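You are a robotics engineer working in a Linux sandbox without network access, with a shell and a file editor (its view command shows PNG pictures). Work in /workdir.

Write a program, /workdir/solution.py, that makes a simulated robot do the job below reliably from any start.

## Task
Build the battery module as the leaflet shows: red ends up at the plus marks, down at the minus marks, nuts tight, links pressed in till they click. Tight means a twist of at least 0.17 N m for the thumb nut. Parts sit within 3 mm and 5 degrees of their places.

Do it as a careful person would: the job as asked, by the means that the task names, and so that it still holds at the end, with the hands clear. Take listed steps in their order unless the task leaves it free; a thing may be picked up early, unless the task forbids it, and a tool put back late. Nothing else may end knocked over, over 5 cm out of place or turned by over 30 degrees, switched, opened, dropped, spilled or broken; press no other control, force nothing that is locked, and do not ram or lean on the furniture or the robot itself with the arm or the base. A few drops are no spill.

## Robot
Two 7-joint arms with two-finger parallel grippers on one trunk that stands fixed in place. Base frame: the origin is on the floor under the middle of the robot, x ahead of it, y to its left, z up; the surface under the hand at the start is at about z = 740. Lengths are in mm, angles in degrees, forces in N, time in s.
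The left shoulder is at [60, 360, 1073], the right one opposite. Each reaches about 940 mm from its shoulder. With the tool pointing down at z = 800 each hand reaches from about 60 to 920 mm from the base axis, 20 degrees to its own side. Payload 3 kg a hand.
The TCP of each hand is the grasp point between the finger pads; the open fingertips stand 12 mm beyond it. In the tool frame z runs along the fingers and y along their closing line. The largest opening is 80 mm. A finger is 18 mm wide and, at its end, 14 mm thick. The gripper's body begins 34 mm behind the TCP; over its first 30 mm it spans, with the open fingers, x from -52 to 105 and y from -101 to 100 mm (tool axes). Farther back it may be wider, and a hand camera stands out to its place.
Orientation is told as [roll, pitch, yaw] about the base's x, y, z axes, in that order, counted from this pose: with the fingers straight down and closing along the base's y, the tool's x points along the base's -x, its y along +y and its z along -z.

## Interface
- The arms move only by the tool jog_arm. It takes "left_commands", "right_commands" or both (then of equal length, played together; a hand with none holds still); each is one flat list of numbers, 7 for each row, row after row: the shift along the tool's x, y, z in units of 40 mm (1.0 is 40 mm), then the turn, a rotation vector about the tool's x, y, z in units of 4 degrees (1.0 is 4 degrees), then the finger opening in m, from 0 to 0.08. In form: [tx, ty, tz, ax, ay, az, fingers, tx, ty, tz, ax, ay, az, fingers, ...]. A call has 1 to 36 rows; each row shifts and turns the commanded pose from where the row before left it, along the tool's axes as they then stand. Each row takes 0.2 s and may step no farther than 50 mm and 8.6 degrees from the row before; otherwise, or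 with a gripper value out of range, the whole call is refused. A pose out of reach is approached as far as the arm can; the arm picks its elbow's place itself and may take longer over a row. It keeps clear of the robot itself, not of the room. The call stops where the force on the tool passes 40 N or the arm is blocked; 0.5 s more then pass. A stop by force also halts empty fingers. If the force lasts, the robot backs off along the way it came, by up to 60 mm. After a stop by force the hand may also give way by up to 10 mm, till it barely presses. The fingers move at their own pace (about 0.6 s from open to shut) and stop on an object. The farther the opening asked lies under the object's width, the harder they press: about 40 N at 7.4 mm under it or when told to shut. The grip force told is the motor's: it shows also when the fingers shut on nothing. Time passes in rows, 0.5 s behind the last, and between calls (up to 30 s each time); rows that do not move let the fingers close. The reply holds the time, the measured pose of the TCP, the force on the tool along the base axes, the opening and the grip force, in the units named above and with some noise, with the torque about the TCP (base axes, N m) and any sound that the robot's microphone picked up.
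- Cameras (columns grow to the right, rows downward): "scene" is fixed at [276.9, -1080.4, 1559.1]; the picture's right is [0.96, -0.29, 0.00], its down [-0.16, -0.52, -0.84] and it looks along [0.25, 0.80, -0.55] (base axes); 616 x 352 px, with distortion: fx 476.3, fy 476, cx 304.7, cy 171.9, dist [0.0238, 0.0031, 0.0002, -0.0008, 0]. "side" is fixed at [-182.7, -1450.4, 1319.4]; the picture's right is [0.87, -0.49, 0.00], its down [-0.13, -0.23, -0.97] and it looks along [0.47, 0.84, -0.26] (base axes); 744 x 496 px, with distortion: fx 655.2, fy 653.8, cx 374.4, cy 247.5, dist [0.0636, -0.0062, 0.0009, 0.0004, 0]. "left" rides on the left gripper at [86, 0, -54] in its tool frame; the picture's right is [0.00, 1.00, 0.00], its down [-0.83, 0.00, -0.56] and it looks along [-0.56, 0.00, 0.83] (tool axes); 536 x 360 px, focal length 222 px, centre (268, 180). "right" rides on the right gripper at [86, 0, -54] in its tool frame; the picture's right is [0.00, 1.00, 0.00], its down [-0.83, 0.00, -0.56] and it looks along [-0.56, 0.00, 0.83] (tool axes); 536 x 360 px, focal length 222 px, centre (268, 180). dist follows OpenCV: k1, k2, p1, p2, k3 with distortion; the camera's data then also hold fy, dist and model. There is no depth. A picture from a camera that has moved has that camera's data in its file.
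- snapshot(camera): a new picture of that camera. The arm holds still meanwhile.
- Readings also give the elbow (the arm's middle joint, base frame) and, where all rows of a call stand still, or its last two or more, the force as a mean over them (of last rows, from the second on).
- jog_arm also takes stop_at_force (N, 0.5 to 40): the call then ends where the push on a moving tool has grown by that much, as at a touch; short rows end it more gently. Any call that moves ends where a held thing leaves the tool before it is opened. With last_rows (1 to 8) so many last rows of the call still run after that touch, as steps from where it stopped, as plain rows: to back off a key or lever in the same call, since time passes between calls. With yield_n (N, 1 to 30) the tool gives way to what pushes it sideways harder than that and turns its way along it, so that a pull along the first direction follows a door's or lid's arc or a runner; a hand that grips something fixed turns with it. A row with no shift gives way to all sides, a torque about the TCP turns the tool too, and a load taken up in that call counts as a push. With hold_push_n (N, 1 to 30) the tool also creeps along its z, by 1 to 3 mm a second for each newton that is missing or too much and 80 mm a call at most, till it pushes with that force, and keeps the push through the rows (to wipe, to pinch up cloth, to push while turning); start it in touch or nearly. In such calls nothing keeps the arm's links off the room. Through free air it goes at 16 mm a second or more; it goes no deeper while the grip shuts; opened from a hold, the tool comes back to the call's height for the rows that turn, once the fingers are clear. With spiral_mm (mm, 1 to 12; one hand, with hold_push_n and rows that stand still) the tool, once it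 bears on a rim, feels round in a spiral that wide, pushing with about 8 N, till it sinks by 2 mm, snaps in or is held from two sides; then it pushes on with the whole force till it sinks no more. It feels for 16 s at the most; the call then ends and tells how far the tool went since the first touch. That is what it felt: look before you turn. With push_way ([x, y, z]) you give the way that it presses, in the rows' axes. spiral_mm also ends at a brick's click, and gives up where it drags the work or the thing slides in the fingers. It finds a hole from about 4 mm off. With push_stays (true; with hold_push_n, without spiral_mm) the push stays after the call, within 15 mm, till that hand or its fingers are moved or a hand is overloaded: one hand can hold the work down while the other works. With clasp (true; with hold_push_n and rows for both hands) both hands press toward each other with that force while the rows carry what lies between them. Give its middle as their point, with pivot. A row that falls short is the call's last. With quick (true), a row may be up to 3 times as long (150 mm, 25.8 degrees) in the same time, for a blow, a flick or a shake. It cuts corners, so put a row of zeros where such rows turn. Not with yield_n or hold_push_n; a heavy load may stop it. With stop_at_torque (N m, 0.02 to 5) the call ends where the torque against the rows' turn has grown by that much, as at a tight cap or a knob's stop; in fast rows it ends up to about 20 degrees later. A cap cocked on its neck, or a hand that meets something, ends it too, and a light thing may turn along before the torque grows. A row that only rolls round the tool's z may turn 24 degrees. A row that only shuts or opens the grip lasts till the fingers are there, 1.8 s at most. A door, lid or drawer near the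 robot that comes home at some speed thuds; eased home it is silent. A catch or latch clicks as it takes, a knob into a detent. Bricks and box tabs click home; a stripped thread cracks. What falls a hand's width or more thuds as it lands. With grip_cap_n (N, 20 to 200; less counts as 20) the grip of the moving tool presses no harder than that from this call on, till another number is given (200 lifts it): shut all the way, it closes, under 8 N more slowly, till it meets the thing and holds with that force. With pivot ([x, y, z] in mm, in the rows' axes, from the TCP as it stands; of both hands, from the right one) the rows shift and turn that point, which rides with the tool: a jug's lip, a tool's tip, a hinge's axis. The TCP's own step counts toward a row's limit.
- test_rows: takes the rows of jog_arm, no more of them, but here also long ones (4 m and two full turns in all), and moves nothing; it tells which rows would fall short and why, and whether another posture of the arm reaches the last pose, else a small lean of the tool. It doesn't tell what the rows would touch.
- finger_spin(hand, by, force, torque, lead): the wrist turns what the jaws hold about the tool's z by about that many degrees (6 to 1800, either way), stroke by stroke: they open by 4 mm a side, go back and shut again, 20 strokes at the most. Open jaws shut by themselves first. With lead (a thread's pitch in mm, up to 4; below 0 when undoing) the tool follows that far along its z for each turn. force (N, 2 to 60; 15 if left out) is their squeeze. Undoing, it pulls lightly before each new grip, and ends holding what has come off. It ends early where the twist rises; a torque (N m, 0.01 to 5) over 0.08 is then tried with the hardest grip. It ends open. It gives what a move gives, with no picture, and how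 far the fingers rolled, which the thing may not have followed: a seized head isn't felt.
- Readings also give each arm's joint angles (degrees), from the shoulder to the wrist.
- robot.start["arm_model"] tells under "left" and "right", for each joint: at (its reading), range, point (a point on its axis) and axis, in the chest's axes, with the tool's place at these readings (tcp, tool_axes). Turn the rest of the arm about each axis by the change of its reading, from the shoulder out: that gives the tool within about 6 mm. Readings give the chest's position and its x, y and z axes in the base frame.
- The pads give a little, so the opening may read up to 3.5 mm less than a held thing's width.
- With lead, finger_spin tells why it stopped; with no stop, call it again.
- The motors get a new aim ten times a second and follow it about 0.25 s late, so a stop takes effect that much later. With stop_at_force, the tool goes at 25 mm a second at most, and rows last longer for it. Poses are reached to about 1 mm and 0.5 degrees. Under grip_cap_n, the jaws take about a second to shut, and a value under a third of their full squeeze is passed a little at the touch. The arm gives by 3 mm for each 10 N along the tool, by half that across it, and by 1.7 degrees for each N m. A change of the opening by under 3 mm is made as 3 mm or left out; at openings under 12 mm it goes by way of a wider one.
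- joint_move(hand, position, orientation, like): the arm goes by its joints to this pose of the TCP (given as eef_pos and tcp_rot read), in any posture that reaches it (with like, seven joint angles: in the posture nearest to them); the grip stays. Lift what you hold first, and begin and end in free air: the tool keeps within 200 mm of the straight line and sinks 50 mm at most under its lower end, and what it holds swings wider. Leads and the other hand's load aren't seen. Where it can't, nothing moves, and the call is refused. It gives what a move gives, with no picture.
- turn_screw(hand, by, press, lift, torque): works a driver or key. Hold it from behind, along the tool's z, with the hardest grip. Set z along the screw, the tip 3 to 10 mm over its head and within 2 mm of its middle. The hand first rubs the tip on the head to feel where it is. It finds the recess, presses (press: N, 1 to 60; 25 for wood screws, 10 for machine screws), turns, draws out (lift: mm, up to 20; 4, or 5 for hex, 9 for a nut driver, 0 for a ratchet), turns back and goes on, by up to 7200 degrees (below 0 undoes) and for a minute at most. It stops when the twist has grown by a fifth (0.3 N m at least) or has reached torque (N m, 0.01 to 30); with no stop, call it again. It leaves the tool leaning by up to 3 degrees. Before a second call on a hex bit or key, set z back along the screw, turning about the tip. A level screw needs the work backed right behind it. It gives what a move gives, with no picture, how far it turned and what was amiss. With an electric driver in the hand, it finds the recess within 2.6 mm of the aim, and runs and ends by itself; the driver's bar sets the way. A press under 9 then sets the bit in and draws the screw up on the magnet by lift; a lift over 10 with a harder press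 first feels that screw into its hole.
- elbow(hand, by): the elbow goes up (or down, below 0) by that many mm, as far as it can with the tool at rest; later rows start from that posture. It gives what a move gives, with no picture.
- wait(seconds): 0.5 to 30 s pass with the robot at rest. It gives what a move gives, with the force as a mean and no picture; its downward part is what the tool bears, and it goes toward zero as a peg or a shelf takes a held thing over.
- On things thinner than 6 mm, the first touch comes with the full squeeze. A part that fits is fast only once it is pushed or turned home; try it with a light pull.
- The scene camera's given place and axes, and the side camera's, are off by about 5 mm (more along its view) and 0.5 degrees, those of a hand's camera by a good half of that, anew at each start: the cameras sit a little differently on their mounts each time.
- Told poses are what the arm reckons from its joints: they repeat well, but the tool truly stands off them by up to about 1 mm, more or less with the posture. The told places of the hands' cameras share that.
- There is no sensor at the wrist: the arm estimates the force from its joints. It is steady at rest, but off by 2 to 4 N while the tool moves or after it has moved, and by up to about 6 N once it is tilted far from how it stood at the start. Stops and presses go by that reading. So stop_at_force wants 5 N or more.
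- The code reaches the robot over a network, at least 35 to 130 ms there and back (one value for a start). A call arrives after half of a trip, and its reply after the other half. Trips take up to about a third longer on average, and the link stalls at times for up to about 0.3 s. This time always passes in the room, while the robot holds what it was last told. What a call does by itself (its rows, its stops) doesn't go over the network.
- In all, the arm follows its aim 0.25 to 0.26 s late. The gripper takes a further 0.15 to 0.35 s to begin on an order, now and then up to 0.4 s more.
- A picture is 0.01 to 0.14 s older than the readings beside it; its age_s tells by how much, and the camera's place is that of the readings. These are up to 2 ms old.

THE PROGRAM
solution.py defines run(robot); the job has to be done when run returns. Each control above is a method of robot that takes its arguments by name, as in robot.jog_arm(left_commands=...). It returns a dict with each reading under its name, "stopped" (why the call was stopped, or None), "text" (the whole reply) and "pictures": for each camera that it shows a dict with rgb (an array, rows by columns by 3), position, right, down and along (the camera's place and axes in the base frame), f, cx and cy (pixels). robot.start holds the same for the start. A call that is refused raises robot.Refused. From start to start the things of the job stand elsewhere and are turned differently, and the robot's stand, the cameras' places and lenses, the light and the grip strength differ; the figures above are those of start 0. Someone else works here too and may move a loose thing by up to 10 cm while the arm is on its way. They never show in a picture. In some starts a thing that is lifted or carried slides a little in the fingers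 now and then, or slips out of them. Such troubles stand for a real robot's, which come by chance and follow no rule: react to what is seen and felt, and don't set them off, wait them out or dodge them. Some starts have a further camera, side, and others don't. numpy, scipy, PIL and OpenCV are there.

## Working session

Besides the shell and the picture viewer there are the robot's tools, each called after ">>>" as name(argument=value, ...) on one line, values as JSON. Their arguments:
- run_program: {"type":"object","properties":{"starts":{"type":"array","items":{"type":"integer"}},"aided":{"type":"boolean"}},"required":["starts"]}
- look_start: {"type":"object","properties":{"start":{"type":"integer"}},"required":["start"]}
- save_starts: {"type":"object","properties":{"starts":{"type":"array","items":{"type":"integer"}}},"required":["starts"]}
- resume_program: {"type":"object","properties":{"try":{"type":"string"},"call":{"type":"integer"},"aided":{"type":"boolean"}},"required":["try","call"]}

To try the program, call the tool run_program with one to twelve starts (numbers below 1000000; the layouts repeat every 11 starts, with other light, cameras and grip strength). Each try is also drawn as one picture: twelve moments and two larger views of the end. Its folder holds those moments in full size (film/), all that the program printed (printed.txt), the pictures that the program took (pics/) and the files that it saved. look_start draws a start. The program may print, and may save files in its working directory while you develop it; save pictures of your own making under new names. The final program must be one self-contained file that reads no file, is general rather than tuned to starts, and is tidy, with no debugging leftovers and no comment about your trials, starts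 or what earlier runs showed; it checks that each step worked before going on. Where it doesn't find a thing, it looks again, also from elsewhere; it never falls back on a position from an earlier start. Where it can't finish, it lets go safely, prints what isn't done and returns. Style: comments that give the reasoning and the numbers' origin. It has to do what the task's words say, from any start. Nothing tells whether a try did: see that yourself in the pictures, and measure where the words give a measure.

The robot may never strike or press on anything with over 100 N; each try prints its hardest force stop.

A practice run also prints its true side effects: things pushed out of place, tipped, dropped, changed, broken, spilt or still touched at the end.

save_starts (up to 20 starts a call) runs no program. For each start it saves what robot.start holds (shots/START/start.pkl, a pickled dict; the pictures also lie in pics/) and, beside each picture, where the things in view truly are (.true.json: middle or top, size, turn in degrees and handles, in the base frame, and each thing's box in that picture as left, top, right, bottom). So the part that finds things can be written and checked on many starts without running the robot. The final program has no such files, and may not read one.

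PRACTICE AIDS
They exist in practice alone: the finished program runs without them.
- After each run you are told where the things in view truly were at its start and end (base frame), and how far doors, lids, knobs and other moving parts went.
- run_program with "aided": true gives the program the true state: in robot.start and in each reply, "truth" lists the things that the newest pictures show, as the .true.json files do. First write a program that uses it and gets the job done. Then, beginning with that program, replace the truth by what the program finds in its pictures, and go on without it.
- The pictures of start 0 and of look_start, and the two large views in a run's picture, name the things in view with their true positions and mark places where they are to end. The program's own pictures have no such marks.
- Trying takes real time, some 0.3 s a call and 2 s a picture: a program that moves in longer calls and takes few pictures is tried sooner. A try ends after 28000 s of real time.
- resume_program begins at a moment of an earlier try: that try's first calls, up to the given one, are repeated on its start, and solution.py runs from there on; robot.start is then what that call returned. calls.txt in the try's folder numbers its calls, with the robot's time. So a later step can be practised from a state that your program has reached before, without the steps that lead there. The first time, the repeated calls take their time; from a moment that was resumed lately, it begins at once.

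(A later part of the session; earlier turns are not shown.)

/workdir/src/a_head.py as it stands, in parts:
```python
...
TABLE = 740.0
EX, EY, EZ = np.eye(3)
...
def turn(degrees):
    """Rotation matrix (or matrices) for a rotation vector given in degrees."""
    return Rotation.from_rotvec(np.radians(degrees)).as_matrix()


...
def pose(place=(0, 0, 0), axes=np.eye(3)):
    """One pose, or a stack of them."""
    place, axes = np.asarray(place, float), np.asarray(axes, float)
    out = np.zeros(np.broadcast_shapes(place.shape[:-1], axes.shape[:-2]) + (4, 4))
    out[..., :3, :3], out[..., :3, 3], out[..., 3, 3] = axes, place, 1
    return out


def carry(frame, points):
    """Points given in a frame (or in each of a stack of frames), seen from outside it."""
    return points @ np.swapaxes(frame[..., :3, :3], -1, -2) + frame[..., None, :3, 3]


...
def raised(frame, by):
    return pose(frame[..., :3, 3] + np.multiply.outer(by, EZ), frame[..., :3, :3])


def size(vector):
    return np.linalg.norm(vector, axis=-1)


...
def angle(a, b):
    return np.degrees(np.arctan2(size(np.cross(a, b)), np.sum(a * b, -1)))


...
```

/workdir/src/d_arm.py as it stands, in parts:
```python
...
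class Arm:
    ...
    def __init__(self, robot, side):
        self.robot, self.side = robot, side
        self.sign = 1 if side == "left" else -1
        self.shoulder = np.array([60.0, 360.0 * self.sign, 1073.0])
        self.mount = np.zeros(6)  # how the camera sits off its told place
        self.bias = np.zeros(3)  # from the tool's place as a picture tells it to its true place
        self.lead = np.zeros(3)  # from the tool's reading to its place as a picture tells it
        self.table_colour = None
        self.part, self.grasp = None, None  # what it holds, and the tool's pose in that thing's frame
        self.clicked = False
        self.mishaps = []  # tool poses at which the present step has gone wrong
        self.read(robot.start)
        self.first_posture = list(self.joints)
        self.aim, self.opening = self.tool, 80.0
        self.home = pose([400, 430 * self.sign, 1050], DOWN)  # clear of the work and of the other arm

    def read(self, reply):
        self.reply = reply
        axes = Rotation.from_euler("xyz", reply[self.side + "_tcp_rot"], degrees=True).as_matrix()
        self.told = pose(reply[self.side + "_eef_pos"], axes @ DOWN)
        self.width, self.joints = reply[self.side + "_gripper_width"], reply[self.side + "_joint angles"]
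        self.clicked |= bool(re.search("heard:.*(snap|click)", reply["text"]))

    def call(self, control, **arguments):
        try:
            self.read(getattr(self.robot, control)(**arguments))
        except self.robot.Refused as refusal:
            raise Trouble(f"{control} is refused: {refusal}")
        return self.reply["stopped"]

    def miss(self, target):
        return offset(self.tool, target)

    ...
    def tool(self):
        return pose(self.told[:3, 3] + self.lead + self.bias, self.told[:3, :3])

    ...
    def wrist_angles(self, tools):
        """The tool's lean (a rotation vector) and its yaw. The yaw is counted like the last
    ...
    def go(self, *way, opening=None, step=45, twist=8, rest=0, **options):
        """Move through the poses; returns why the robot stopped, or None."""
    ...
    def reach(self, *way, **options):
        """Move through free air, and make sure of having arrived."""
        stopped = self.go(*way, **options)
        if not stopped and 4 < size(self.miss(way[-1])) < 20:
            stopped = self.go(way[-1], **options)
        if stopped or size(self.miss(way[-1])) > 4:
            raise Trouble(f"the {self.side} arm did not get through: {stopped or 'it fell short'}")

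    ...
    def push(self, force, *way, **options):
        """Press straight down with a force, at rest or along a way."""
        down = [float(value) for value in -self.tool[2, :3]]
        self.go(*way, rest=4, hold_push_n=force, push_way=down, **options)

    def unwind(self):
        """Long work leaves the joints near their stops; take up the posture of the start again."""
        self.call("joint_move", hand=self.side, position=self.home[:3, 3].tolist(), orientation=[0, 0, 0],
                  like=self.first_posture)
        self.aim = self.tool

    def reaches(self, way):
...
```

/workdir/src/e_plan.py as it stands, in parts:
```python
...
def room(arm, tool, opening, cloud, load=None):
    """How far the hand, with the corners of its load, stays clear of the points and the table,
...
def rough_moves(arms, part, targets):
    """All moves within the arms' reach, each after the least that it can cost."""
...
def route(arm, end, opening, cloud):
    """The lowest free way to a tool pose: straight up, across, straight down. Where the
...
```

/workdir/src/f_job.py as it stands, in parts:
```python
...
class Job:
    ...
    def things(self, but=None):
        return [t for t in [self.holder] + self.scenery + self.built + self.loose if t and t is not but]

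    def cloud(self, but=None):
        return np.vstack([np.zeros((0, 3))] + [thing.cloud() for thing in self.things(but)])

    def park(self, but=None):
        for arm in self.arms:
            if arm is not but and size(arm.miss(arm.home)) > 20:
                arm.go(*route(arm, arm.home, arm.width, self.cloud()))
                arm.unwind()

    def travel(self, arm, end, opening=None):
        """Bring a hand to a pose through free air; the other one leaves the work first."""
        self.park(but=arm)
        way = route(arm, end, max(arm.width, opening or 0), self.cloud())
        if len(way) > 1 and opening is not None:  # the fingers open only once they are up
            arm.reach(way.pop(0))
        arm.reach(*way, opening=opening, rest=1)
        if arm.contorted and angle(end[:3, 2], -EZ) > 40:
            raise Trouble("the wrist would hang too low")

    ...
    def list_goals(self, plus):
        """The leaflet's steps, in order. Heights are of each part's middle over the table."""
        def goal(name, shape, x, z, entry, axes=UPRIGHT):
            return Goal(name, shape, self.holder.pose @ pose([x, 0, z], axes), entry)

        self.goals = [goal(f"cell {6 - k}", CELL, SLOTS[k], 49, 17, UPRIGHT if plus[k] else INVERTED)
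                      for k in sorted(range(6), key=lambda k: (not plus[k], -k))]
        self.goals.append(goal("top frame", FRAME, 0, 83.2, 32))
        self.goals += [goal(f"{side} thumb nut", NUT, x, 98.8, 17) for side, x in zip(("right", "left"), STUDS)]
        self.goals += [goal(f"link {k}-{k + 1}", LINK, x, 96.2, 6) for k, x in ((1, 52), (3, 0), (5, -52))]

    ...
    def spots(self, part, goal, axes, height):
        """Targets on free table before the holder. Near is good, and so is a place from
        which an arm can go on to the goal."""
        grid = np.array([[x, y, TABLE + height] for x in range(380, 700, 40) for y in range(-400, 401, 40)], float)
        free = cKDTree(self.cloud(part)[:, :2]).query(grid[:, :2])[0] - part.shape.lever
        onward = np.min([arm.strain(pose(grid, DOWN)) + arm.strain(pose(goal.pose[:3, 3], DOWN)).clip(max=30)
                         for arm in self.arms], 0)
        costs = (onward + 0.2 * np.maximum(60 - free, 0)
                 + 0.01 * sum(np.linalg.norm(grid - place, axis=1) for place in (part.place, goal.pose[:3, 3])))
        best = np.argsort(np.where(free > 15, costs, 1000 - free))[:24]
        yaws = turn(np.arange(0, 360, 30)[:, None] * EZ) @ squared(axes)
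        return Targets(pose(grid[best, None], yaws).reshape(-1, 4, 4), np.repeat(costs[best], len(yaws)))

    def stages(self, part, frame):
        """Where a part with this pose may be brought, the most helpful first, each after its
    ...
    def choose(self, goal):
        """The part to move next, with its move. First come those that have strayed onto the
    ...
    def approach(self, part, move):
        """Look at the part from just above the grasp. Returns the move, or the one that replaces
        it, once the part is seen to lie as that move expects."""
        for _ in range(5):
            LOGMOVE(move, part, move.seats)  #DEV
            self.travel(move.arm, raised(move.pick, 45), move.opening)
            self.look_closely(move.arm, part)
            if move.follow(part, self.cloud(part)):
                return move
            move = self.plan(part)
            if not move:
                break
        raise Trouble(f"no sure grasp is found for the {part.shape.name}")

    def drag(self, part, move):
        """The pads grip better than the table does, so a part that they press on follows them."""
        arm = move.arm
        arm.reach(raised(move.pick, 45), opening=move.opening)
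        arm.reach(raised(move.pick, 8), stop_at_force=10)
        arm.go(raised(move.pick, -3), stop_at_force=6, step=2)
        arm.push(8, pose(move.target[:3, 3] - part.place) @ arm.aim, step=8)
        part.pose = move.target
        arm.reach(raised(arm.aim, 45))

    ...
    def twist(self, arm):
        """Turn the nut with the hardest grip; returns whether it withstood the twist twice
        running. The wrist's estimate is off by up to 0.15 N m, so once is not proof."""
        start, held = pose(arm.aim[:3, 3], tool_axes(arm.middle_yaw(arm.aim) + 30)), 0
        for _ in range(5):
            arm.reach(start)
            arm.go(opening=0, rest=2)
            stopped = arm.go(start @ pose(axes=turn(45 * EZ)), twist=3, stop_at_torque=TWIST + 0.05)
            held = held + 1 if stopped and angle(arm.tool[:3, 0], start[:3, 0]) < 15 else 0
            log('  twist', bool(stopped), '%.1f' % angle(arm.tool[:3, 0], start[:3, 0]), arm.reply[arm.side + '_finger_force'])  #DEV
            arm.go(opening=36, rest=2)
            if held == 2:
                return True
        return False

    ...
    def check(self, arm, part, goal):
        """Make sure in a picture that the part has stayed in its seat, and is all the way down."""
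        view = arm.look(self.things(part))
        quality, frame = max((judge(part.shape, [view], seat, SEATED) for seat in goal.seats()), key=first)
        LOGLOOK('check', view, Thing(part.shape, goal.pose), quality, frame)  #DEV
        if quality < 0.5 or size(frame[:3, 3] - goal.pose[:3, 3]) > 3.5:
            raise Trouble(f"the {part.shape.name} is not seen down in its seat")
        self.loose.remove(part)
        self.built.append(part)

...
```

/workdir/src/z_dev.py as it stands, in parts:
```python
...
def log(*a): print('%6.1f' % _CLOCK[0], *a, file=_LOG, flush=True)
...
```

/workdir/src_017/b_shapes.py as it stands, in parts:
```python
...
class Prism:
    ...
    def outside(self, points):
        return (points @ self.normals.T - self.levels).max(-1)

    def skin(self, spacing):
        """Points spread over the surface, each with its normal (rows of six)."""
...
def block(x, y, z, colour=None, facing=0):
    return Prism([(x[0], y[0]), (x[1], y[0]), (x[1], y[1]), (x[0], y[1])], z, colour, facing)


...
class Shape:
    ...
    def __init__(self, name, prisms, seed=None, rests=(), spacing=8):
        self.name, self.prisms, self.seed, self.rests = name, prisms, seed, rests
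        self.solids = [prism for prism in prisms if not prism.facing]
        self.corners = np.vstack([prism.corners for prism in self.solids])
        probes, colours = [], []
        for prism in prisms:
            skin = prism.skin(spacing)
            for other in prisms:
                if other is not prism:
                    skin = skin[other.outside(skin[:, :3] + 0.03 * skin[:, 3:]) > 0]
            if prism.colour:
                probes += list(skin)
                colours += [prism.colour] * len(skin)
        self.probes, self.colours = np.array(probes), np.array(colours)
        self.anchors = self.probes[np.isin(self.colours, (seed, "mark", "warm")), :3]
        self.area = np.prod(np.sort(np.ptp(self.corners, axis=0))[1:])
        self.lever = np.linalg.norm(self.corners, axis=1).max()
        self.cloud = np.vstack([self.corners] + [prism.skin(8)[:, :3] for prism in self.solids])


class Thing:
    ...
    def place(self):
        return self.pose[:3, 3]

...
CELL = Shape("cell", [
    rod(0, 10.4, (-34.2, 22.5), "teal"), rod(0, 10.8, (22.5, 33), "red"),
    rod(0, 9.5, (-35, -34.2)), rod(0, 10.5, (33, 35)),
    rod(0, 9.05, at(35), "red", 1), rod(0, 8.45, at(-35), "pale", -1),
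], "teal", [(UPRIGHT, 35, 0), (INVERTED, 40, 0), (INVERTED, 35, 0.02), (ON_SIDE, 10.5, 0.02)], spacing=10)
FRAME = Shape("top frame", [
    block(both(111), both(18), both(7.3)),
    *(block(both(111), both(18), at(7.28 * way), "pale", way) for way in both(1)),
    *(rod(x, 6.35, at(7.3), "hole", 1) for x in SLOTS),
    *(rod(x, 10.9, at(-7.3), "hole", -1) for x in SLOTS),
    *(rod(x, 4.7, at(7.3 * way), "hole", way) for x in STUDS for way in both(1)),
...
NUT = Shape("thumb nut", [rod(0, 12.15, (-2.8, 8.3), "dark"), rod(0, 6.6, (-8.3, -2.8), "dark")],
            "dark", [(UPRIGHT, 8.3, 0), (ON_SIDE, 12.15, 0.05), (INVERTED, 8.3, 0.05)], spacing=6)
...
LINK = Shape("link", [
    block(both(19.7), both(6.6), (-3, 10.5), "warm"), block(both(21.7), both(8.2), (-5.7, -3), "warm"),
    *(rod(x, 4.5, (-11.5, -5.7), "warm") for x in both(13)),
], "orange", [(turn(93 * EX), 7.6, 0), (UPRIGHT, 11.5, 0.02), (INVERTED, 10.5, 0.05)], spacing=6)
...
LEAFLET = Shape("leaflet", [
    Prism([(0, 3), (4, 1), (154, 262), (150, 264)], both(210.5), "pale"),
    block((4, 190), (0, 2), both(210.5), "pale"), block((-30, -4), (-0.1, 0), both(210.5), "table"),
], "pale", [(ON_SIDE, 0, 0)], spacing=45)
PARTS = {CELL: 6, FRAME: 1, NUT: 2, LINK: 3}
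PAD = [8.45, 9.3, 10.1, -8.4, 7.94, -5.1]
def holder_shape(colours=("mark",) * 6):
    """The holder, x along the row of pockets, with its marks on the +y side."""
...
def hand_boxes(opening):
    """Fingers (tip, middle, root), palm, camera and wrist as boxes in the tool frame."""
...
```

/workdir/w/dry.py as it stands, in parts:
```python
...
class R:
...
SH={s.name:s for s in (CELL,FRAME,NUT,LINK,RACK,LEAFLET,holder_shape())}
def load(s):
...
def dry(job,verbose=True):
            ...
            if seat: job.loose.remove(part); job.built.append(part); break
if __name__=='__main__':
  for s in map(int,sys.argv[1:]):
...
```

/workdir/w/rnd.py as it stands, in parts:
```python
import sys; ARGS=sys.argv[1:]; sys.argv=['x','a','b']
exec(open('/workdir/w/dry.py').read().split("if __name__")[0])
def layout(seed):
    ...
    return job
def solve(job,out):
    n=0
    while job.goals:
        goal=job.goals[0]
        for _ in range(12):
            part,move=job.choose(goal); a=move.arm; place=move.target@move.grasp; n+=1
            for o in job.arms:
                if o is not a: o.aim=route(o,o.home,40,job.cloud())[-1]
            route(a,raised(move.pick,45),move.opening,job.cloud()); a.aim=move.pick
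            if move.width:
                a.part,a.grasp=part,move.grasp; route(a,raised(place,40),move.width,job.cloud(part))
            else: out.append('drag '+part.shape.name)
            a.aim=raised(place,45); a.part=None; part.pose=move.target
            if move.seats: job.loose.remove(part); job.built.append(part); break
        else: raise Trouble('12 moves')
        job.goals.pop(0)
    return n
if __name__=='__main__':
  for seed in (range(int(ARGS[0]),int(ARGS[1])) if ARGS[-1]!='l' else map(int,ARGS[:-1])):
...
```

```bash
cd /workdir && export OMP_NUM_THREADS=1 OPENBLAS_NUM_THREADS=1; grep -n "TROUBLE\|move \|MARK\|found cell" runs/018_start11/log.txt | cut -c1-170 | head -70; cat > w/off.py <<'EOF'
import sys; ARGS=sys.argv[1:]; sys.argv=['x','a','b']
exec(open('/workdir/w/dry.py').read().split("if __name__")[0])
def job_at(st):
    job=Job(R()); f=lambda L:[Thing(SH[n],p) for n,p in L]
    job.holder=Thing(holder_shape(),st['holder']); job.scenery,job.built,job.loose=f(st['scenery']),f(st['built']),f(st['loose'])
    job.list_goals(np.array([0,1,0,1,0,1],bool)); job.goals=job.goals[len(job.built):]; job.park=lambda but=None:0
    return job
def states(run): return pickle.load(open(f'/workdir/runs/{run}/states.pkl','rb'))
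def topmap(things,name='',tools=(),sc=2,c=(740,0)):
    im=np.full((700,1000,3),255,np.uint8)
    P=lambda p:np.c_[500-sc*(p[:,1]-c[1]),350-sc*(p[:,0]-c[0])].astype(np.int32)
    C={'cell':(150,150,0),'link':(0,120,255),'thumb nut':(0,0,0)}
    for t in things:
        for p in t.shape.solids: cv2.polylines(im,[cv2.convexHull(P(carry(t.pose,p.corners)))],True,C.get(t.shape.name,(120,120,120)),1,cv2.LINE_AA)
    for T,o in tools:
        for b in hand_boxes(o)[:11]: cv2.polylines(im,[cv2.convexHull(P(carry(T,block(*b).corners)))],True,(0,0,255),1,cv2.LINE_AA)
    cv2.putText(im,name,(40,30),0,1,(0,0,255),2)
    return im
EOF
cat > w/t1.py <<'EOF'
exec(open('/workdir/w/off.py').read())
S=states('018_start11'); print(sorted(S))
job=job_at(S[215]); part=[t for t in job.loose if t.shape is CELL][0]; print(part.pose)
cloud=job.cloud(part); around=np.vstack([cloud,part.cloud()]); res=[]
for rank,targets in job.stages(part,part.pose):
    M=list(rough_moves(job.arms,part,targets)); print(rank,len(M))
    for c,m in M:
        sp=[room(m.arm,raised(m.pick,h),m.width+10,around) for h in (0,12,30,60,100)]
        res.append((min(sp),rank,m,sp,c))
res.sort(key=first,reverse=True)
for r,rank,m,sp,c in res[:8]: print(rank,m.arm.side,m.pick[:3,3],'lean',angle(m.pick[:3,2],-EZ).round(),m.arm.wrist_angles(m.pick)[1].round(),np.array(sp),round(c,1))
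cv2.imwrite('/workdir/w/o.png',topmap(job.things(),'',[(res[0][2].pick,31)]))
EOF
python3 w/t1.py
```

```text
2:   5.6     TEXT joint_move 
7:  16.4     TEXT joint_move 
14:  32.3     TEXT joint_move 
19:  48.5     TEXT joint_move 
45:  60.0   found cell [789.6  34.8 774.9] tilt 0.2 yaw 132.5
46:  60.0   found cell [818.5 129.4 775. ] tilt 0.0 yaw 151.2
47:  60.0   found cell [820.1 248.2 774.9] tilt 0.1 yaw 163.0
48:  60.0   found cell [639.9  92.8 779.9] tilt 179.8 yaw 118.2
49:  60.0   found cell [749.9  93.3 779.9] tilt 179.8 yaw -118.1
50:  60.0   found cell [749.7 177.4 779.9] tilt 179.7 yaw -143.5
56:  60.0 MARK call 32
58:  82.4     TEXT joint_move 
59:  82.4   move right link pick [ 808.5 -191.3  755.3] lean 9 yaw 179 open 32 -> table [ 593.  -159.5  755.4] lean 9 yaw 0
73: 110.1 MARK call 49
74: 110.1   move right thumb nut pick [ 812.9 -241.9  756.2] lean 6 yaw -0 open 40.3 -> table [ 660.  -400.   756.3] lean 6 yaw 120
89: 131.9 MARK call 64
90: 131.9   move right cell pick [789.6  34.8 803.9] lean 21 yaw 60 open 37 -> SEAT [719.8 -34.9 818. ] lean 21 yaw 105
108: 169.8 MARK call 79
117: 176.5 MARK call 85
120: 183.3     TEXT joint_move 
121: 183.3   move left cell pick [818.5 129.4 804. ] lean 18 yaw 0 open 37 -> SEAT [719.9 -86.9 818. ] lean 18 yaw -60
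129: 194.9 TROUBLE the cell slipped out of the fingers
131: 199.2     TEXT joint_move 
136: 210.9     TEXT joint_move 
158: 216.9   found cell [719.8 -34.9 789. ] tilt 0.0 yaw 90.0
160: 216.9   found cell [820.  248.1 775. ] tilt 0.1 yaw 147.0
161: 216.9   found cell [821.   19.5 750.5] tilt 90.2 yaw -51.1
162: 216.9   found cell [749.8 177.1 780.1] tilt 179.9 yaw 169.7
163: 216.9   found cell [640.1  93.  779.9] tilt 179.7 yaw 167.2
164: 216.9   found cell [743.4  94.6 781. ] tilt 165.7 yaw -170.0
170: 216.9 MARK call 112
171: 216.9   move left cell pick [820.  248.1 804. ] lean 18 yaw 0 open 37 -> SEAT [719.9 -86.9 818. ] lean 18 yaw -60
185: 243.7 MARK call 125
193: 249.4 MARK call 130
194: 249.4   move left cell pick [740.7 101.  809.9] lean 34 yaw -137 open 37 -> table [474.5 105.1 756.9] lean 51 yaw 60
209: 279.2 MARK call 145
210: 279.2   move left cell pick [444.4  52.9 757.1] lean 30 yaw -120 open 37 -> table [425.8  43.3 806.3] lean 60 yaw -150
224: 305.5 MARK call 159
226: 315.0     TEXT joint_move 
227: 315.0   move right cell pick [420.  40. 804.] lean 0 yaw -0 open 37 -> SEAT [ 719.9 -138.9  818. ] lean 0 yaw 90
241: 334.0 MARK call 174
246: 337.4 MARK call 178
247: 337.4   move right cell pick [640.1  93.  808.9] lean 0 yaw 90 open 37 -> SEAT [719.8 -60.9 818. ] lean 0 yaw 90
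262: 355.8 MARK call 192
267: 359.2 MARK call 196
269: 367.2     TEXT joint_move 
270: 367.2   move left cell pick [749.8 177.1 809.1] lean 6 yaw 0 open 37 -> SEAT [ 719.9 -112.9  818. ] lean 6 yaw -75
284: 386.4 MARK call 211
290: 390.4 MARK call 215
291: 390.4 TROUBLE no cell can be taken
296: 400.7     TEXT joint_move 
301: 411.0     TEXT joint_move 
319: 417.0   found cell [719.8 -34.9 789. ] tilt 0.0 yaw 90.0
320: 417.0   found cell [719.9 -86.9 789. ] tilt 0.0 yaw 90.0
321: 417.0   found cell [ 719.9 -138.9  789. ] tilt 0.0 yaw 90.0
322: 417.0   found cell [719.8 -60.9 789. ] tilt 180.0 yaw 90.0
323: 417.0   found cell [ 719.9 -112.9  789. ] tilt 180.0 yaw 90.0
325: 417.0   found cell [821.4  20.  750.5] tilt 90.1 yaw -50.6
331: 417.0 MARK call 232
332: 417.0 TROUBLE no cell can be taken
334: 433.1     TEXT joint_move 
339: 445.1     TEXT joint_move 
357: 450.8   found cell [719.8 -34.9 789. ] tilt 0.0 yaw 90.0
358: 450.8   found cell [719.9 -86.9 789. ] tilt 0.0 yaw 90.0
359: 450.8   found cell [ 719.9 -138.9  789. ] tilt 0.0 yaw 90.0
360: 450.8   found cell [719.8 -60.9 789. ] tilt 180.0 yaw 90.0
361: 450.8   found cell [ 719.9 -112.9  789. ] tilt 180.0 yaw 90.0
363: 450.8   found cell [821.1  19.7 750.4] tilt 89.7 yaw -51.0
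369: 450.8 MARK call 248
370: 450.8 TROUBLE no cell can be taken
[32, 49, 64, 79, 85, 112, 125, 130, 145, 159, 174, 178, 192, 196, 211, 215, 232, 248, 264, 280, 296, 298]
[[  0.6  -0.   -0.8 821. ]
 [ -0.8   0.   -0.6  19.5]
 [  0.    1.   -0.  750.5]
 [  0.    0.    0.    1. ]]
0 0
1 108
1 134
2 214
2 right [821.1  19.5 756.6] lean 21.0 39.0 [-3.  -3.  -3.  -2.2 26. ] 34.4
2 right [821.1  19.5 756.6] lean 21.0 39.0 [-3.  -3.  -3.  -2.2 26. ] 34.4
2 right [823.6  21.6 756.8] lean 24.0 39.0 [-3.2 -3.  -3.  -3.  22.2] 31.3
2 right [823.6  21.6 756.8] lean 24.0 39.0 [-3.2 -3.  -3.  -3.  22.2] 31.3
1 right [828.8  25.8 757. ] lean 27.0 219.0 [-3.5  0.6  8.4 22.9 30. ] 35.7
1 right [828.8  25.8 757. ] lean 27.0 39.0 [-3.5 -3.  -3.  -3.  18.3] 28.0
1 right [813.3  13.3 756.3] lean 18.0 219.0 [-3.7  0.  15.3 21.7 30. ] 33.0
1 right [813.3  13.3 756.3] lean 18.0 39.0 [-3.7 -3.  -3.   3.2 30. ] 25.5
```

View /workdir/w/o.png

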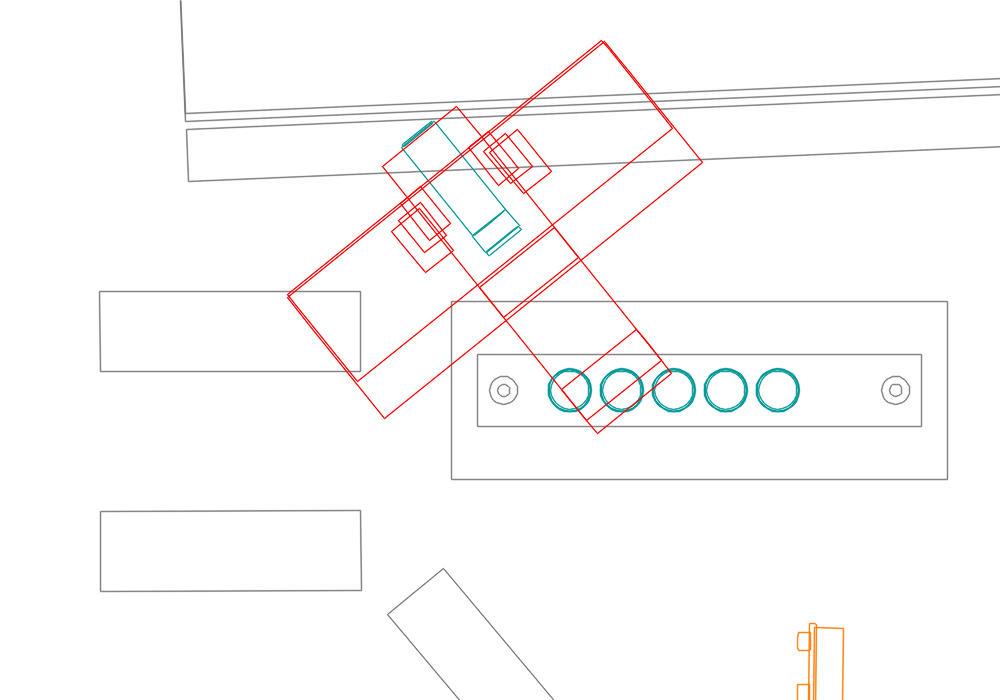

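```bash
cd /workdir && for r in runs/01[78]_*; do grep -n "slipped" $r/log.txt | while IFS=: read n rest; do echo "$r $(echo $rest | cut -c1-60) | $(sed -n "$((n-1))p" $r/log.txt | cut -c1-70)"; done; done; grep -c TROUBLE runs/018*/log.txt; grep -h TROUBLE runs/018*/log.txt | cut -c8-80 | sort | uniq -c
```

```text
runs/017_start1 834.9 TROUBLE the link slipped out of the fingers |  834.9     go l [539.9 -40.2 879.3] [  -0.   -0. -120.] miss [-130.2  
runs/017_start6 1066.0 TROUBLE the link slipped out of the fingers | 1066.0     go r [ 490.5 -204.8  804.6] [ -0. -36.  30.] miss [-0.5  0.
runs/018_start11 194.9 TROUBLE the cell slipped out of the fingers |  194.9     go l [780.5  47.  920.3] [  0. -16. -23.] miss [ 60.8 133.6
runs/018_start14 79.9 TROUBLE the cell slipped out of the fingers |   79.9     go l [668.1 104.4 908.5] [ -0.   9. -60.] miss [-102.3   38
runs/018_start14 1131.2 TROUBLE the link slipped out of the fingers | 1131.2     go r [701.6 -82.9 900.1] [-0. -3. 62.] miss [-68.6 -31.3  3
runs/018_start18 150.7 TROUBLE the cell slipped out of the fingers |  150.7     go l [769.3  44.  919. ] [ -0. -12.   0.] miss [ 99.3 130.2
runs/018_start18 322.2 TROUBLE the cell slipped out of the fingers |  322.2     go l [698.5 170.7 939.7] [  1. -14.  27.] miss [ 28.3 335. 
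runs/018_start11/log.txt:7
runs/018_start12/log.txt:0
runs/018_start13/log.txt:1
runs/018_start14/log.txt:2
runs/018_start15/log.txt:0
runs/018_start16/log.txt:0
runs/018_start17/log.txt:1
runs/018_start18/log.txt:3
runs/018_start19/log.txt:1
runs/018_start20/log.txt:2
runs/018_start21/log.txt:0
      6 TROUBLE no cell can be taken
      4 TROUBLE the cell slipped out of the fingers
      5 TROUBLE the link is not seen down in its seat
      1 TROUBLE the link slipped out of the fingers
      1 TROUBLE the top frame is not where it was
```

```bash
cd /workdir && rm -rf src_018 && cp -r src src_018 && python3 - <<'EOF'
import sys; sys.path.insert(0,'w'); from sub import sub
B,C,D,E,F='src/b_shapes.py','src/c_vision.py','src/d_arm.py','src/e_plan.py','src/f_job.py'
sub(B,"""        self.cloud = np.vstack([self.corners] + [prism.skin(8)[:, :3] for prism in self.solids])""",
"""        self.cloud = np.vstack([np.r_[prism.corners, prism.skin(8)[:, :3]]
                                for prism in self.solids if prism.colour != "table"])""")
sub(B,"""PARTS = {CELL: 6""","""# The holder is bolted 400 mm behind the table's front edge and 730 mm or more from the wall on the left.
WALL = np.array([[x, 730, z] for x in range(-400, 400, 25) for z in range(0, 500, 25)])
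PARTS = {CELL: 6""")
sub(D,"""        self.first_posture = list(self.joints)
""","")
sub(D,'''        """Long work leaves the joints near their stops; take up the posture of the start again."""
        self.call("joint_move", hand=self.side, position=self.home[:3, 3].tolist(), orientation=[0, 0, 0],
                  like=self.first_posture)
        self.aim = self.tool
''','''        """Long work leaves the joints near their stops; take up the plain posture for `home` again."""
        self.call("joint_move", hand=self.side, position=self.home[:3, 3].tolist(), orientation=[0, 0, 0],
                  like=[-10, -35, 0, 155, 0, 60, -10])
        self.aim = self.tool

    def lift_elbow(self):
        """Left to itself the elbow drifts aside, and as the hand draws back it then swings out,
        as far as the wall. From its highest place it stays over the shoulder."""
        self.call("elbow", hand=self.side, by=300)
        log('    elbow', self.side, self.joints, self.reply[self.side + '_elbow'], self.miss(self.aim).round(1))  #DEV
''')
sub(F,"""        return np.vstack([np.zeros((0, 3))] + [thing.cloud() for thing in self.things(but)])
""","""        wall = self.holder.place + WALL if self.holder else WALL[:0]
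        return np.vstack([wall] + [thing.cloud() for thing in self.things(but)])
""")
sub(F,"""                arm.go(*route(arm, arm.home, arm.width, self.cloud()))
""","""                arm.lift_elbow()
                arm.go(*route(arm, arm.home, arm.width, self.cloud()))
""")
sub(F,"""        way = route(arm, end, max(arm.width, opening or 0), self.cloud())
""","""        arm.lift_elbow()
        way = route(arm, end, max(arm.width, opening or 0), self.cloud())
""")
sub(F,"""        grid = np.array([[x, y, TABLE + height] for x in range(380, 700, 40) for y in range(-400, 401, 40)], float)
""","""        grid = self.holder.place + [[x, y, height] for x in range(-290, 0, 40) for y in range(-400, 401, 40)]
""")
sub(F,"""        arm.push(8, pose(move.target[:3, 3] - part.place) @ arm.aim, step=8)
        part.pose = move.target
""","""        arm.push(8)
        start = arm.aim
        arm.push(8, pose(move.target[:3, 3] - part.place) @ start, step=8)
        part.pose = pose((arm.aim - start)[:3, 3] * [1, 1, 0]) @ part.pose
""")
sub(F,'''        """Turn the nut with the hardest grip; returns whether it withstood the twist twice
        running. The wrist's estimate is off by up to 0.15 N m, so once is not proof."""''',
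'''        """Turn the nut with the hardest grip; returns whether it withstood the twist three times.
        The wrist's estimate is off by up to 0.15 N m, so once is not proof; and weak pads
        slip at about this twist, so not every turn reaches it."""''')
sub(F,"""        for _ in range(5):
            arm.reach(start)""","""        for _ in range(6):
            arm.reach(start)""")
sub(F,"""            held = held + 1 if stopped and angle(arm.tool[:3, 0], start[:3, 0]) < 15 else 0
""","""            held += bool(stopped)
""")
sub(F,"if held == 2:","if held == 3:")
sub(F,"""        if quality < 0.5 or size(frame[:3, 3] - goal.pose[:3, 3]) > 3.5:
""","""        miss = (frame - goal.pose)[:3, 3] * [1, 1, part.shape is not LINK]  # a link's click tells its height better
        if quality < 0.5 or size(miss) > 3.5:
""")
EOF
cat > w/drop.py <<'EOF'
exec(open('/workdir/w/off.py').read())
exec('def solve'+open('/workdir/w/rnd.py').read().split('def solve')[1].split("if __name__")[0])
import os,copy
def staged(s):
    """states before each goal, from the planner itself"""
    f=f'/workdir/w/staged{s}.pkl'
    if os.path.exists(f): return pickle.load(open(f,'rb'))
    job=load(s); out=[]; L=lambda T:[(t.shape.name,t.pose.copy()) for t in T]
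    while job.goals:
        for _ in range(12):
            part,move=job.choose(job.goals[0])
            out.append(dict(holder=job.holder.pose,scenery=L(job.scenery),built=L(job.built),loose=L(job.loose),part=job.loose.index(part),target=move.target,drag=not move.width))
            part.pose=move.target
            if move.seats: job.loose.remove(part); job.built.append(part); break
        job.goals.pop(0)
    pickle.dump(out,open(f,'wb')); return out
def case(seed):
    g=np.random.default_rng(seed); S=[st for st in staged(seed%11) if not st['drag']]; st=S[g.integers(len(S))]
    job=job_at(st); part=job.loose[st['part']]; a,b=part.place.copy(),st['target'][:3,3]; sh=part.shape
    others=np.vstack([carry(o.pose,np.vstack([p.skin(4)[:,:3] for p in o.shape.solids if p.colour!='table'])) for o in job.things(part)])
    tree=cKDTree(others); leaf=[t for t in job.scenery if t.shape is LEAFLET][0]
    while True:
        xy=(a+(b-a)*g.random())[:2]+g.normal(size=2)*(25 if sh is FRAME else 50)
        ax,z,_=sh.rests[{CELL:3,FRAME:int(g.random()<.3),NUT:g.choice([0,2,1],p=[.5,.4,.1]),LINK:g.choice([0,1,2],p=[.6,.2,.2])}[sh]]
        loc=carry(np.linalg.inv(job.holder.pose),np.array([[*xy,0]]))[0]
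        part.pose=pose([*xy,TABLE+z+8.5*(abs(loc[0])<124 and abs(loc[1])<42)],turn(g.uniform(0,360)*EZ)@ax)
        c=part.cloud(); l=carry(np.linalg.inv(leaf.pose),c); h=carry(np.linalg.inv(job.holder.pose),c)
        if ((l[:,0]>0)&(abs(l[:,2])<212)).any() or ((abs(h[:,0])<111)&(abs(h[:,1])<18)).any(): continue
        if any(p.outside(carry(np.linalg.inv(o.pose),c)).min()<0 for o in job.things(part) if o is not leaf for p in o.shape.solids): continue
        if tree.query(c)[0].min()>0.4: return job,part
if __name__=='__main__':
  for seed in (range(int(ARGS[0]),int(ARGS[1])) if ARGS[-1]!='l' else map(int,ARGS[:-1])):
    job,part=case(seed); t=time.time(); out=[]; P=part.pose.copy(); nb=len(job.built)
    while job.goals[-1].shape is not part.shape: job.goals.pop()
    tag='%s built %d at %s tilt %.0f'%(part.shape.name,nb,(part.place-job.holder.place).round(),angle(P[:3,2],EZ))
    try: n=solve(job,out); print(seed,'ok',tag,n,out,'%.0fs'%(time.time()-t),flush=True)
    except Trouble as e: print(seed,'FAIL',tag,job.goals[0].name,e,out,job.holder.place[:2],'%.0fs'%(time.time()-t),flush=True)
EOF
export OMP_NUM_THREADS=1 OPENBLAS_NUM_THREADS=1; rm -f w/staged*.pkl
(timeout 560 python3 w/drop.py 0 6 > w/drop_a.txt 2>&1 &  timeout 560 python3 w/drop.py 6 11 > w/drop_b.txt 2>&1; wait); cat w/drop_a.txt w/drop_b.txt
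```

```text
0 ok link built 11 at [ -45. -187.   12.] tilt 0 1 [] 0s
1 ok thumb nut built 7 at [  12. -172.    8.] tilt 0 2 [] 0s
2 ok link built 10 at [-147. -157.    8.] tilt 93 4 [] 4s
3 ok link built 10 at [-125.    2.    8.] tilt 93 6 [] 3s
4 FAIL link built 9 at [ 61. -43.  10.] tilt 180 link 5-6 12 moves ['drag link'] [669.5   0.1] 54s
5 ok link built 9 at [-166.  -51.    8.] tilt 93 6 [] 3s
6 ok thumb nut built 7 at [-181. -222.    8.] tilt 0 2 [] 0s
7 ok link built 11 at [ -89. -150.    8.] tilt 93 3 [] 2s
8 ok link built 9 at [-72.  34.   8.] tilt 93 8 [] 8s
9 ok top frame built 6 at [-173.    2.    7.] tilt 0 1 [] 0s
10 ok link built 10 at [-197.  -20.   12.] tilt 0 4 [] 2sTraceback (most recent call last):
  File "<stdin>", line 3, in <module>
  File "/workdir/w/sub.py", line 2, in sub
    s=open('/workdir/src/'+f).read(); assert s.count(a)>=1,(f,a); assert n==0 or s.count(a)==n,(f,a,s.count(a)); open('/workdir/src/'+f,'w').write(s.replace(a,b))
      ~~~~^^^^^^^^^^^^^^^^^^^
FileNotFoundError: [Errno 2] No such file or directory: '/workdir/src/src/b_shapes.py'
```

```bash
cd /workdir && python3 - <<'EOF'
import sys; sys.path.insert(0,'w'); from sub import sub
B,C,D,E,F='b_shapes.py','c_vision.py','d_arm.py','e_plan.py','f_job.py'
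sub(B,"""        self.cloud = np.vstack([self.corners] + [prism.skin(8)[:, :3] for prism in self.solids])""",
"""        self.cloud = np.vstack([np.r_[prism.corners, prism.skin(8)[:, :3]]
                                for prism in self.solids if prism.colour != "table"])""")
sub(B,"""PARTS = {CELL: 6""","""# The holder is bolted 400 mm behind the table's front edge and 730 mm or more from the wall on the left.
WALL = np.array([[x, 730, z] for x in range(-400, 400, 25) for z in range(0, 500, 25)])
PARTS = {CELL: 6""")
sub(D,"""        self.first_posture = list(self.joints)
""","")
sub(D,'''        """Long work leaves the joints near their stops; take up the posture of the start again."""
        self.call("joint_move", hand=self.side, position=self.home[:3, 3].tolist(), orientation=[0, 0, 0],
                  like=self.first_posture)
        self.aim = self.tool
''','''        """Long work leaves the joints near their stops; take up the plain posture for `home` again."""
        self.call("joint_move", hand=self.side, position=self.home[:3, 3].tolist(), orientation=[0, 0, 0],
                  like=[-10, -35, 0, 155, 0, 60, -10])
        self.aim = self.tool

    def lift_elbow(self):
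        """Left to itself the elbow drifts aside, and as the hand draws back it then swings out,
        as far as the wall. From its highest place it stays over the shoulder."""
        self.call("elbow", hand=self.side, by=300)
        log('    elbow', self.side, self.joints, self.reply[self.side + '_elbow'], self.miss(self.aim).round(1))  #DEV
''')
sub(F,"""        return np.vstack([np.zeros((0, 3))] + [thing.cloud() for thing in self.things(but)])
""","""        wall = self.holder.place + WALL if self.holder else WALL[:0]
        return np.vstack([wall] + [thing.cloud() for thing in self.things(but)])
""")
sub(F,"""                arm.go(*route(arm, arm.home, arm.width, self.cloud()))
""","""                arm.lift_elbow()
                arm.go(*route(arm, arm.home, arm.width, self.cloud()))
""")
sub(F,"""        way = route(arm, end, max(arm.width, opening or 0), self.cloud())
""","""        arm.lift_elbow()
        way = route(arm, end, max(arm.width, opening or 0), self.cloud())
""")
sub(F,"""        grid = np.array([[x, y, TABLE + height] for x in range(380, 700, 40) for y in range(-400, 401, 40)], float)
""","""        grid = self.holder.place + [[x, y, height] for x in range(-290, 0, 40) for y in range(-400, 401, 40)]
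""")
sub(F,"""        arm.push(8, pose(move.target[:3, 3] - part.place) @ arm.aim, step=8)
        part.pose = move.target
""","""        arm.push(8)
        start = arm.aim
        arm.push(8, pose(move.target[:3, 3] - part.place) @ start, step=8)
        part.pose = pose((arm.aim - start)[:3, 3] * [1, 1, 0]) @ part.pose
""")
sub(F,'''        """Turn the nut with the hardest grip; returns whether it withstood the twist twice
        running. The wrist's estimate is off by up to 0.15 N m, so once is not proof."""''',
'''        """Turn the nut with the hardest grip; returns whether it withstood the twist three times.
        The wrist's estimate is off by up to 0.15 N m, so once is not proof; and weak pads
        slip at about this twist, so not every turn reaches it."""''')
sub(F,"""        for _ in range(5):
            arm.reach(start)""","""        for _ in range(6):
            arm.reach(start)""")
sub(F,"""            held = held + 1 if stopped and angle(arm.tool[:3, 0], start[:3, 0]) < 15 else 0
""","""            held += bool(stopped)
""")
sub(F,"if held == 2:","if held == 3:")
sub(F,"""        if quality < 0.5 or size(frame[:3, 3] - goal.pose[:3, 3]) > 3.5:
""","""        miss = (frame - goal.pose)[:3, 3] * [1, 1, part.shape is not LINK]  # a link's click tells its height better
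        if quality < 0.5 or size(miss) > 3.5:
""")
EOF
export OMP_NUM_THREADS=1 OPENBLAS_NUM_THREADS=1; python3 w/t1.py; sed -i 's/part=job.loose\[st\[.part.\]\]; a,b/part=job.loose[st["part"]]; a,b/' w/drop.py
python3 - <<'EOF'
s=open('/workdir/w/drop.py').read()
s=s.replace("st=S[g.integers(len(S))]","w=np.array([{'cell':2.,'link':1.}.get(t['loose'][t['part']][0],1.5)*(1 if t['target'][2,3]>785 else .4) for t in S]); st=S[g.choice(len(S),p=w/w.sum())]")
s=s.replace("    tag=","    job.goals=job.goals\n    tag=")
open('/workdir/w/drop.py','w').write(s)
EOF
(timeout 570 python3 w/drop.py 0 150 > w/drop_a.txt 2>&1 &  timeout 570 python3 w/drop.py 150 300 > w/drop_b.txt 2>&1; wait); cat w/drop_a.txt w/drop_b.txt | awk '{print $2,$3}' | sort | uniq -c; grep -h FAIL w/drop_?.txt
```

```text
[32, 49, 64, 79, 85, 112, 125, 130, 145, 159, 174, 178, 192, 196, 211, 215, 232, 248, 264, 280, 296, 298]
[[  0.6  -0.   -0.8 821. ]
 [ -0.8   0.   -0.6  19.5]
 [  0.    1.   -0.  750.5]
 [  0.    0.    0.    1. ]]
0 0
1 108
1 134
2 214
2 right [821.1  19.5 756.6] lean 21.0 39.0 [-3.  -3.  -3.  -2.2 26. ] 33.9
2 right [821.1  19.5 756.6] lean 21.0 39.0 [-3.  -3.  -3.  -2.2 26. ] 33.9
2 right [823.6  21.6 756.8] lean 24.0 39.0 [-3.2 -3.  -3.  -3.  22.2] 30.8
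2 right [823.6  21.6 756.8] lean 24.0 39.0 [-3.2 -3.  -3.  -3.  22.2] 30.8
1 right [828.8  25.8 757. ] lean 27.0 219.0 [-3.5  0.6  8.4 22.9 30. ] 35.2
1 right [828.8  25.8 757. ] lean 27.0 39.0 [-3.5 -3.  -3.  -3.  18.3] 27.5
1 right [813.3  13.3 756.3] lean 18.0 219.0 [-3.7  0.  15.3 21.7 30. ] 32.5
1 right [813.3  13.3 756.3] lean 18.0 39.0 [-3.7 -3.  -3.   3.2 30. ] 25.0
     26 FAIL cell
     13 FAIL link
      9 FAIL thumb
      5 FAIL top
     57 ok cell
     30 ok link
     13 ok thumb
      8 ok top
0 FAIL top frame built 6 at [-166.   51.    7.] tilt 180 top frame 12 moves [] [ 720.4 -100.2] 14s
4 FAIL link built 11 at [  54. -246.   10.] tilt 180 link 5-6 12 moves [] [669.5   0.1] 19s
9 FAIL link built 10 at [-150. -220.   10.] tilt 180 link 5-6 12 moves [] [670.    1.1] 17s
11 FAIL cell built 0 at [96. 75. 10.] tilt 90 cell 6 no cell can be taken [] [ 720.4 -100.2] 16s
12 FAIL cell built 2 at [-16. 221.  10.] tilt 90 cell 6 no cell can be taken [] [670.1  49.5] 18s
18 FAIL cell built 4 at [100.  49.  10.] tilt 90 cell 6 no cell can be taken [] [669.8 -99.5] 4s
23 FAIL thumb nut built 7 at [ -44. -281.    8.] tilt 180 left thumb nut 12 moves [] [670.1  49.5] 9s
26 FAIL cell built 4 at [-37.  94.  19.] tilt 90 cell 6 no cell can be taken [] [669.5   0.1] 8s
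27 FAIL thumb nut built 7 at [ -27. -257.    8.] tilt 180 left thumb nut 12 moves [] [769.7  49.9] 11s
28 FAIL link built 10 at [ -21. -282.   10.] tilt 180 link 5-6 12 moves [] [670.2 -99.6] 22s
32 FAIL cell built 1 at [124. 183.  10.] tilt 90 cell 6 no cell can be taken [] [769.8  50.2] 8s
35 FAIL cell built 3 at [ 74. 159.  10.] tilt 90 cell 6 no cell can be taken [] [719.9  49.8] 5s
38 FAIL cell built 5 at [  85. -115.   10.] tilt 90 cell 6 no cell can be taken [] [769.7  49.9] 2s
48 FAIL cell built 3 at [ 30. 112.  19.] tilt 90 cell 6 no cell can be taken [] [669.5   0.1] 6s
49 FAIL cell built 3 at [-81. 106.  10.] tilt 90 cell 6 no cell can be taken [] [769.7  49.9] 8s
51 FAIL link built 11 at [-141. -153.   10.] tilt 180 link 5-6 12 moves [] [669.8 -99.5] 36s
53 FAIL link built 0 at [  61. -347.   10.] tilt 180 link 5-6 12 moves [] [670.    1.1] 23s
59 FAIL cell built 5 at [101.  -6.  10.] tilt 90 cell 6 no cell can be taken [] [669.5   0.1] 6s
64 FAIL link built 11 at [ -82. -309.   10.] tilt 180 link 5-6 12 moves [] [670.    1.1] 18s
65 FAIL cell built 0 at [105.  21.  10.] tilt 90 cell 6 no cell can be taken [] [769.8  50.2] 6s
67 FAIL cell built 4 at [-75. 148.  10.] tilt 90 cell 6 no cell can be taken [] [670.1  49.5] 5s
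84 FAIL thumb nut built 8 at [-107.  114.    8.] tilt 180 left thumb nut 12 moves [] [669.8 -99.5] 11s
85 FAIL cell built 0 at [91. 75. 10.] tilt 90 cell 6 no cell can be taken [] [770.4   0.1] 9s
87 FAIL top frame built 6 at [-232.   36.    7.] tilt 180 top frame 12 moves [] [769.8  50.2] 14s
91 FAIL cell built 3 at [-12. 165.  10.] tilt 90 cell 6 no cell can be taken [] [771.1  -0.2] 5s
92 FAIL top frame built 6 at [-191.  -83.    7.] tilt 180 top frame 12 moves [] [669.5   0.1] 14s
159 FAIL link built 9 at [ -72. -113.   10.] tilt 180 link 5-6 12 moves [] [769.7  49.9] 25s
160 FAIL cell built 5 at [-35.  84.  19.] tilt 90 cell 6 no cell can be taken [] [670.2 -99.6] 6s
161 FAIL cell built 4 at [-11. 146.  10.] tilt 90 cell 6 no cell can be taken [] [669.8 -99.5] 5s
162 FAIL cell built 0 at [88. 39. 10.] tilt 90 cell 6 no cell can be taken [] [770.4   0.1] 11s
164 FAIL cell built 0 at [141.  45.  10.] tilt 90 cell 6 no cell can be taken [] [769.8  50.2] 6s
166 FAIL thumb nut built 7 at [ -32. -273.    8.] tilt 180 left thumb nut 12 moves [] [670.1  49.5] 8s
168 FAIL cell built 2 at [109. 332.  10.] tilt 90 cell 6 no cell can be taken [] [771.1  -0.2] 8s
172 FAIL cell built 1 at [96. 68. 10.] tilt 90 cell 6 no cell can be taken [] [669.8 -99.5] 19s
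175 FAIL top frame built 6 at [-92.   7.   7.] tilt 180 top frame 12 moves ['drag top frame'] [769.8  50.2] 30s
176 FAIL link built 10 at [-147.   -1.   10.] tilt 180 link 5-6 12 moves [] [ 720.4 -100.2] 28s
177 FAIL cell built 5 at [-37. 165.  10.] tilt 90 cell 6 no cell can be taken [] [670.1  49.5] 7s
178 FAIL thumb nut built 8 at [-170.  -47.    8.] tilt 180 left thumb nut 12 moves [] [719.9  49.8] 17s
181 FAIL thumb nut built 8 at [-128.  -68.    8.] tilt 180 left thumb nut 12 moves [] [769.7  49.9] 12s
183 FAIL link built 11 at [ -12. -155.   10.] tilt 180 link 5-6 12 moves [] [669.8 -99.5] 20s
184 FAIL cell built 0 at [127. 102.  10.] tilt 90 cell 6 no cell can be taken [] [770.4   0.1] 9s
190 FAIL cell built 5 at [ 84. -42.  10.] tilt 90 cell 6 no cell can be taken [] [771.1  -0.2] 2s
191 FAIL link built 11 at [  20. -279.   10.] tilt 180 link 5-6 12 moves [] [669.5   0.1] 21s
192 FAIL thumb nut built 7 at [ -33. -235.    8.] tilt 180 left thumb nut 12 moves [] [769.7  49.9] 11s
195 FAIL cell built 0 at [85. 47. 10.] tilt 90 cell 6 no cell can be taken [] [770.4   0.1] 9s
197 FAIL link built 11 at [-166. -189.   10.] tilt 180 link 5-6 12 moves [] [769.8  50.2] 19s
202 FAIL cell built 3 at [ -7. 161.  10.] tilt 90 cell 6 no cell can be taken [] [669.5   0.1] 6s
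203 FAIL thumb nut built 8 at [100.  67.   8.] tilt 180 left thumb nut 12 moves ['drag thumb nut'] [769.7  49.9] 15s
206 FAIL link built 10 at [-78. -31.  10.] tilt 180 link 5-6 12 moves [] [770.4   0.1] 41s
208 FAIL link built 11 at [-259.  -93.   10.] tilt 180 link 5-6 12 moves [] [769.8  50.2] 14s
209 FAIL cell built 2 at [83. 85. 10.] tilt 90 cell 6 no cell can be taken [] [ 720.4 -100.2] 16s
210 FAIL thumb nut built 7 at [  25. -205.    8.] tilt 180 left thumb nut 12 moves [] [670.1  49.5] 14s
212 FAIL top frame built 6 at [-120.   67.    7.] tilt 180 top frame 12 moves [] [771.1  -0.2] 14s
```

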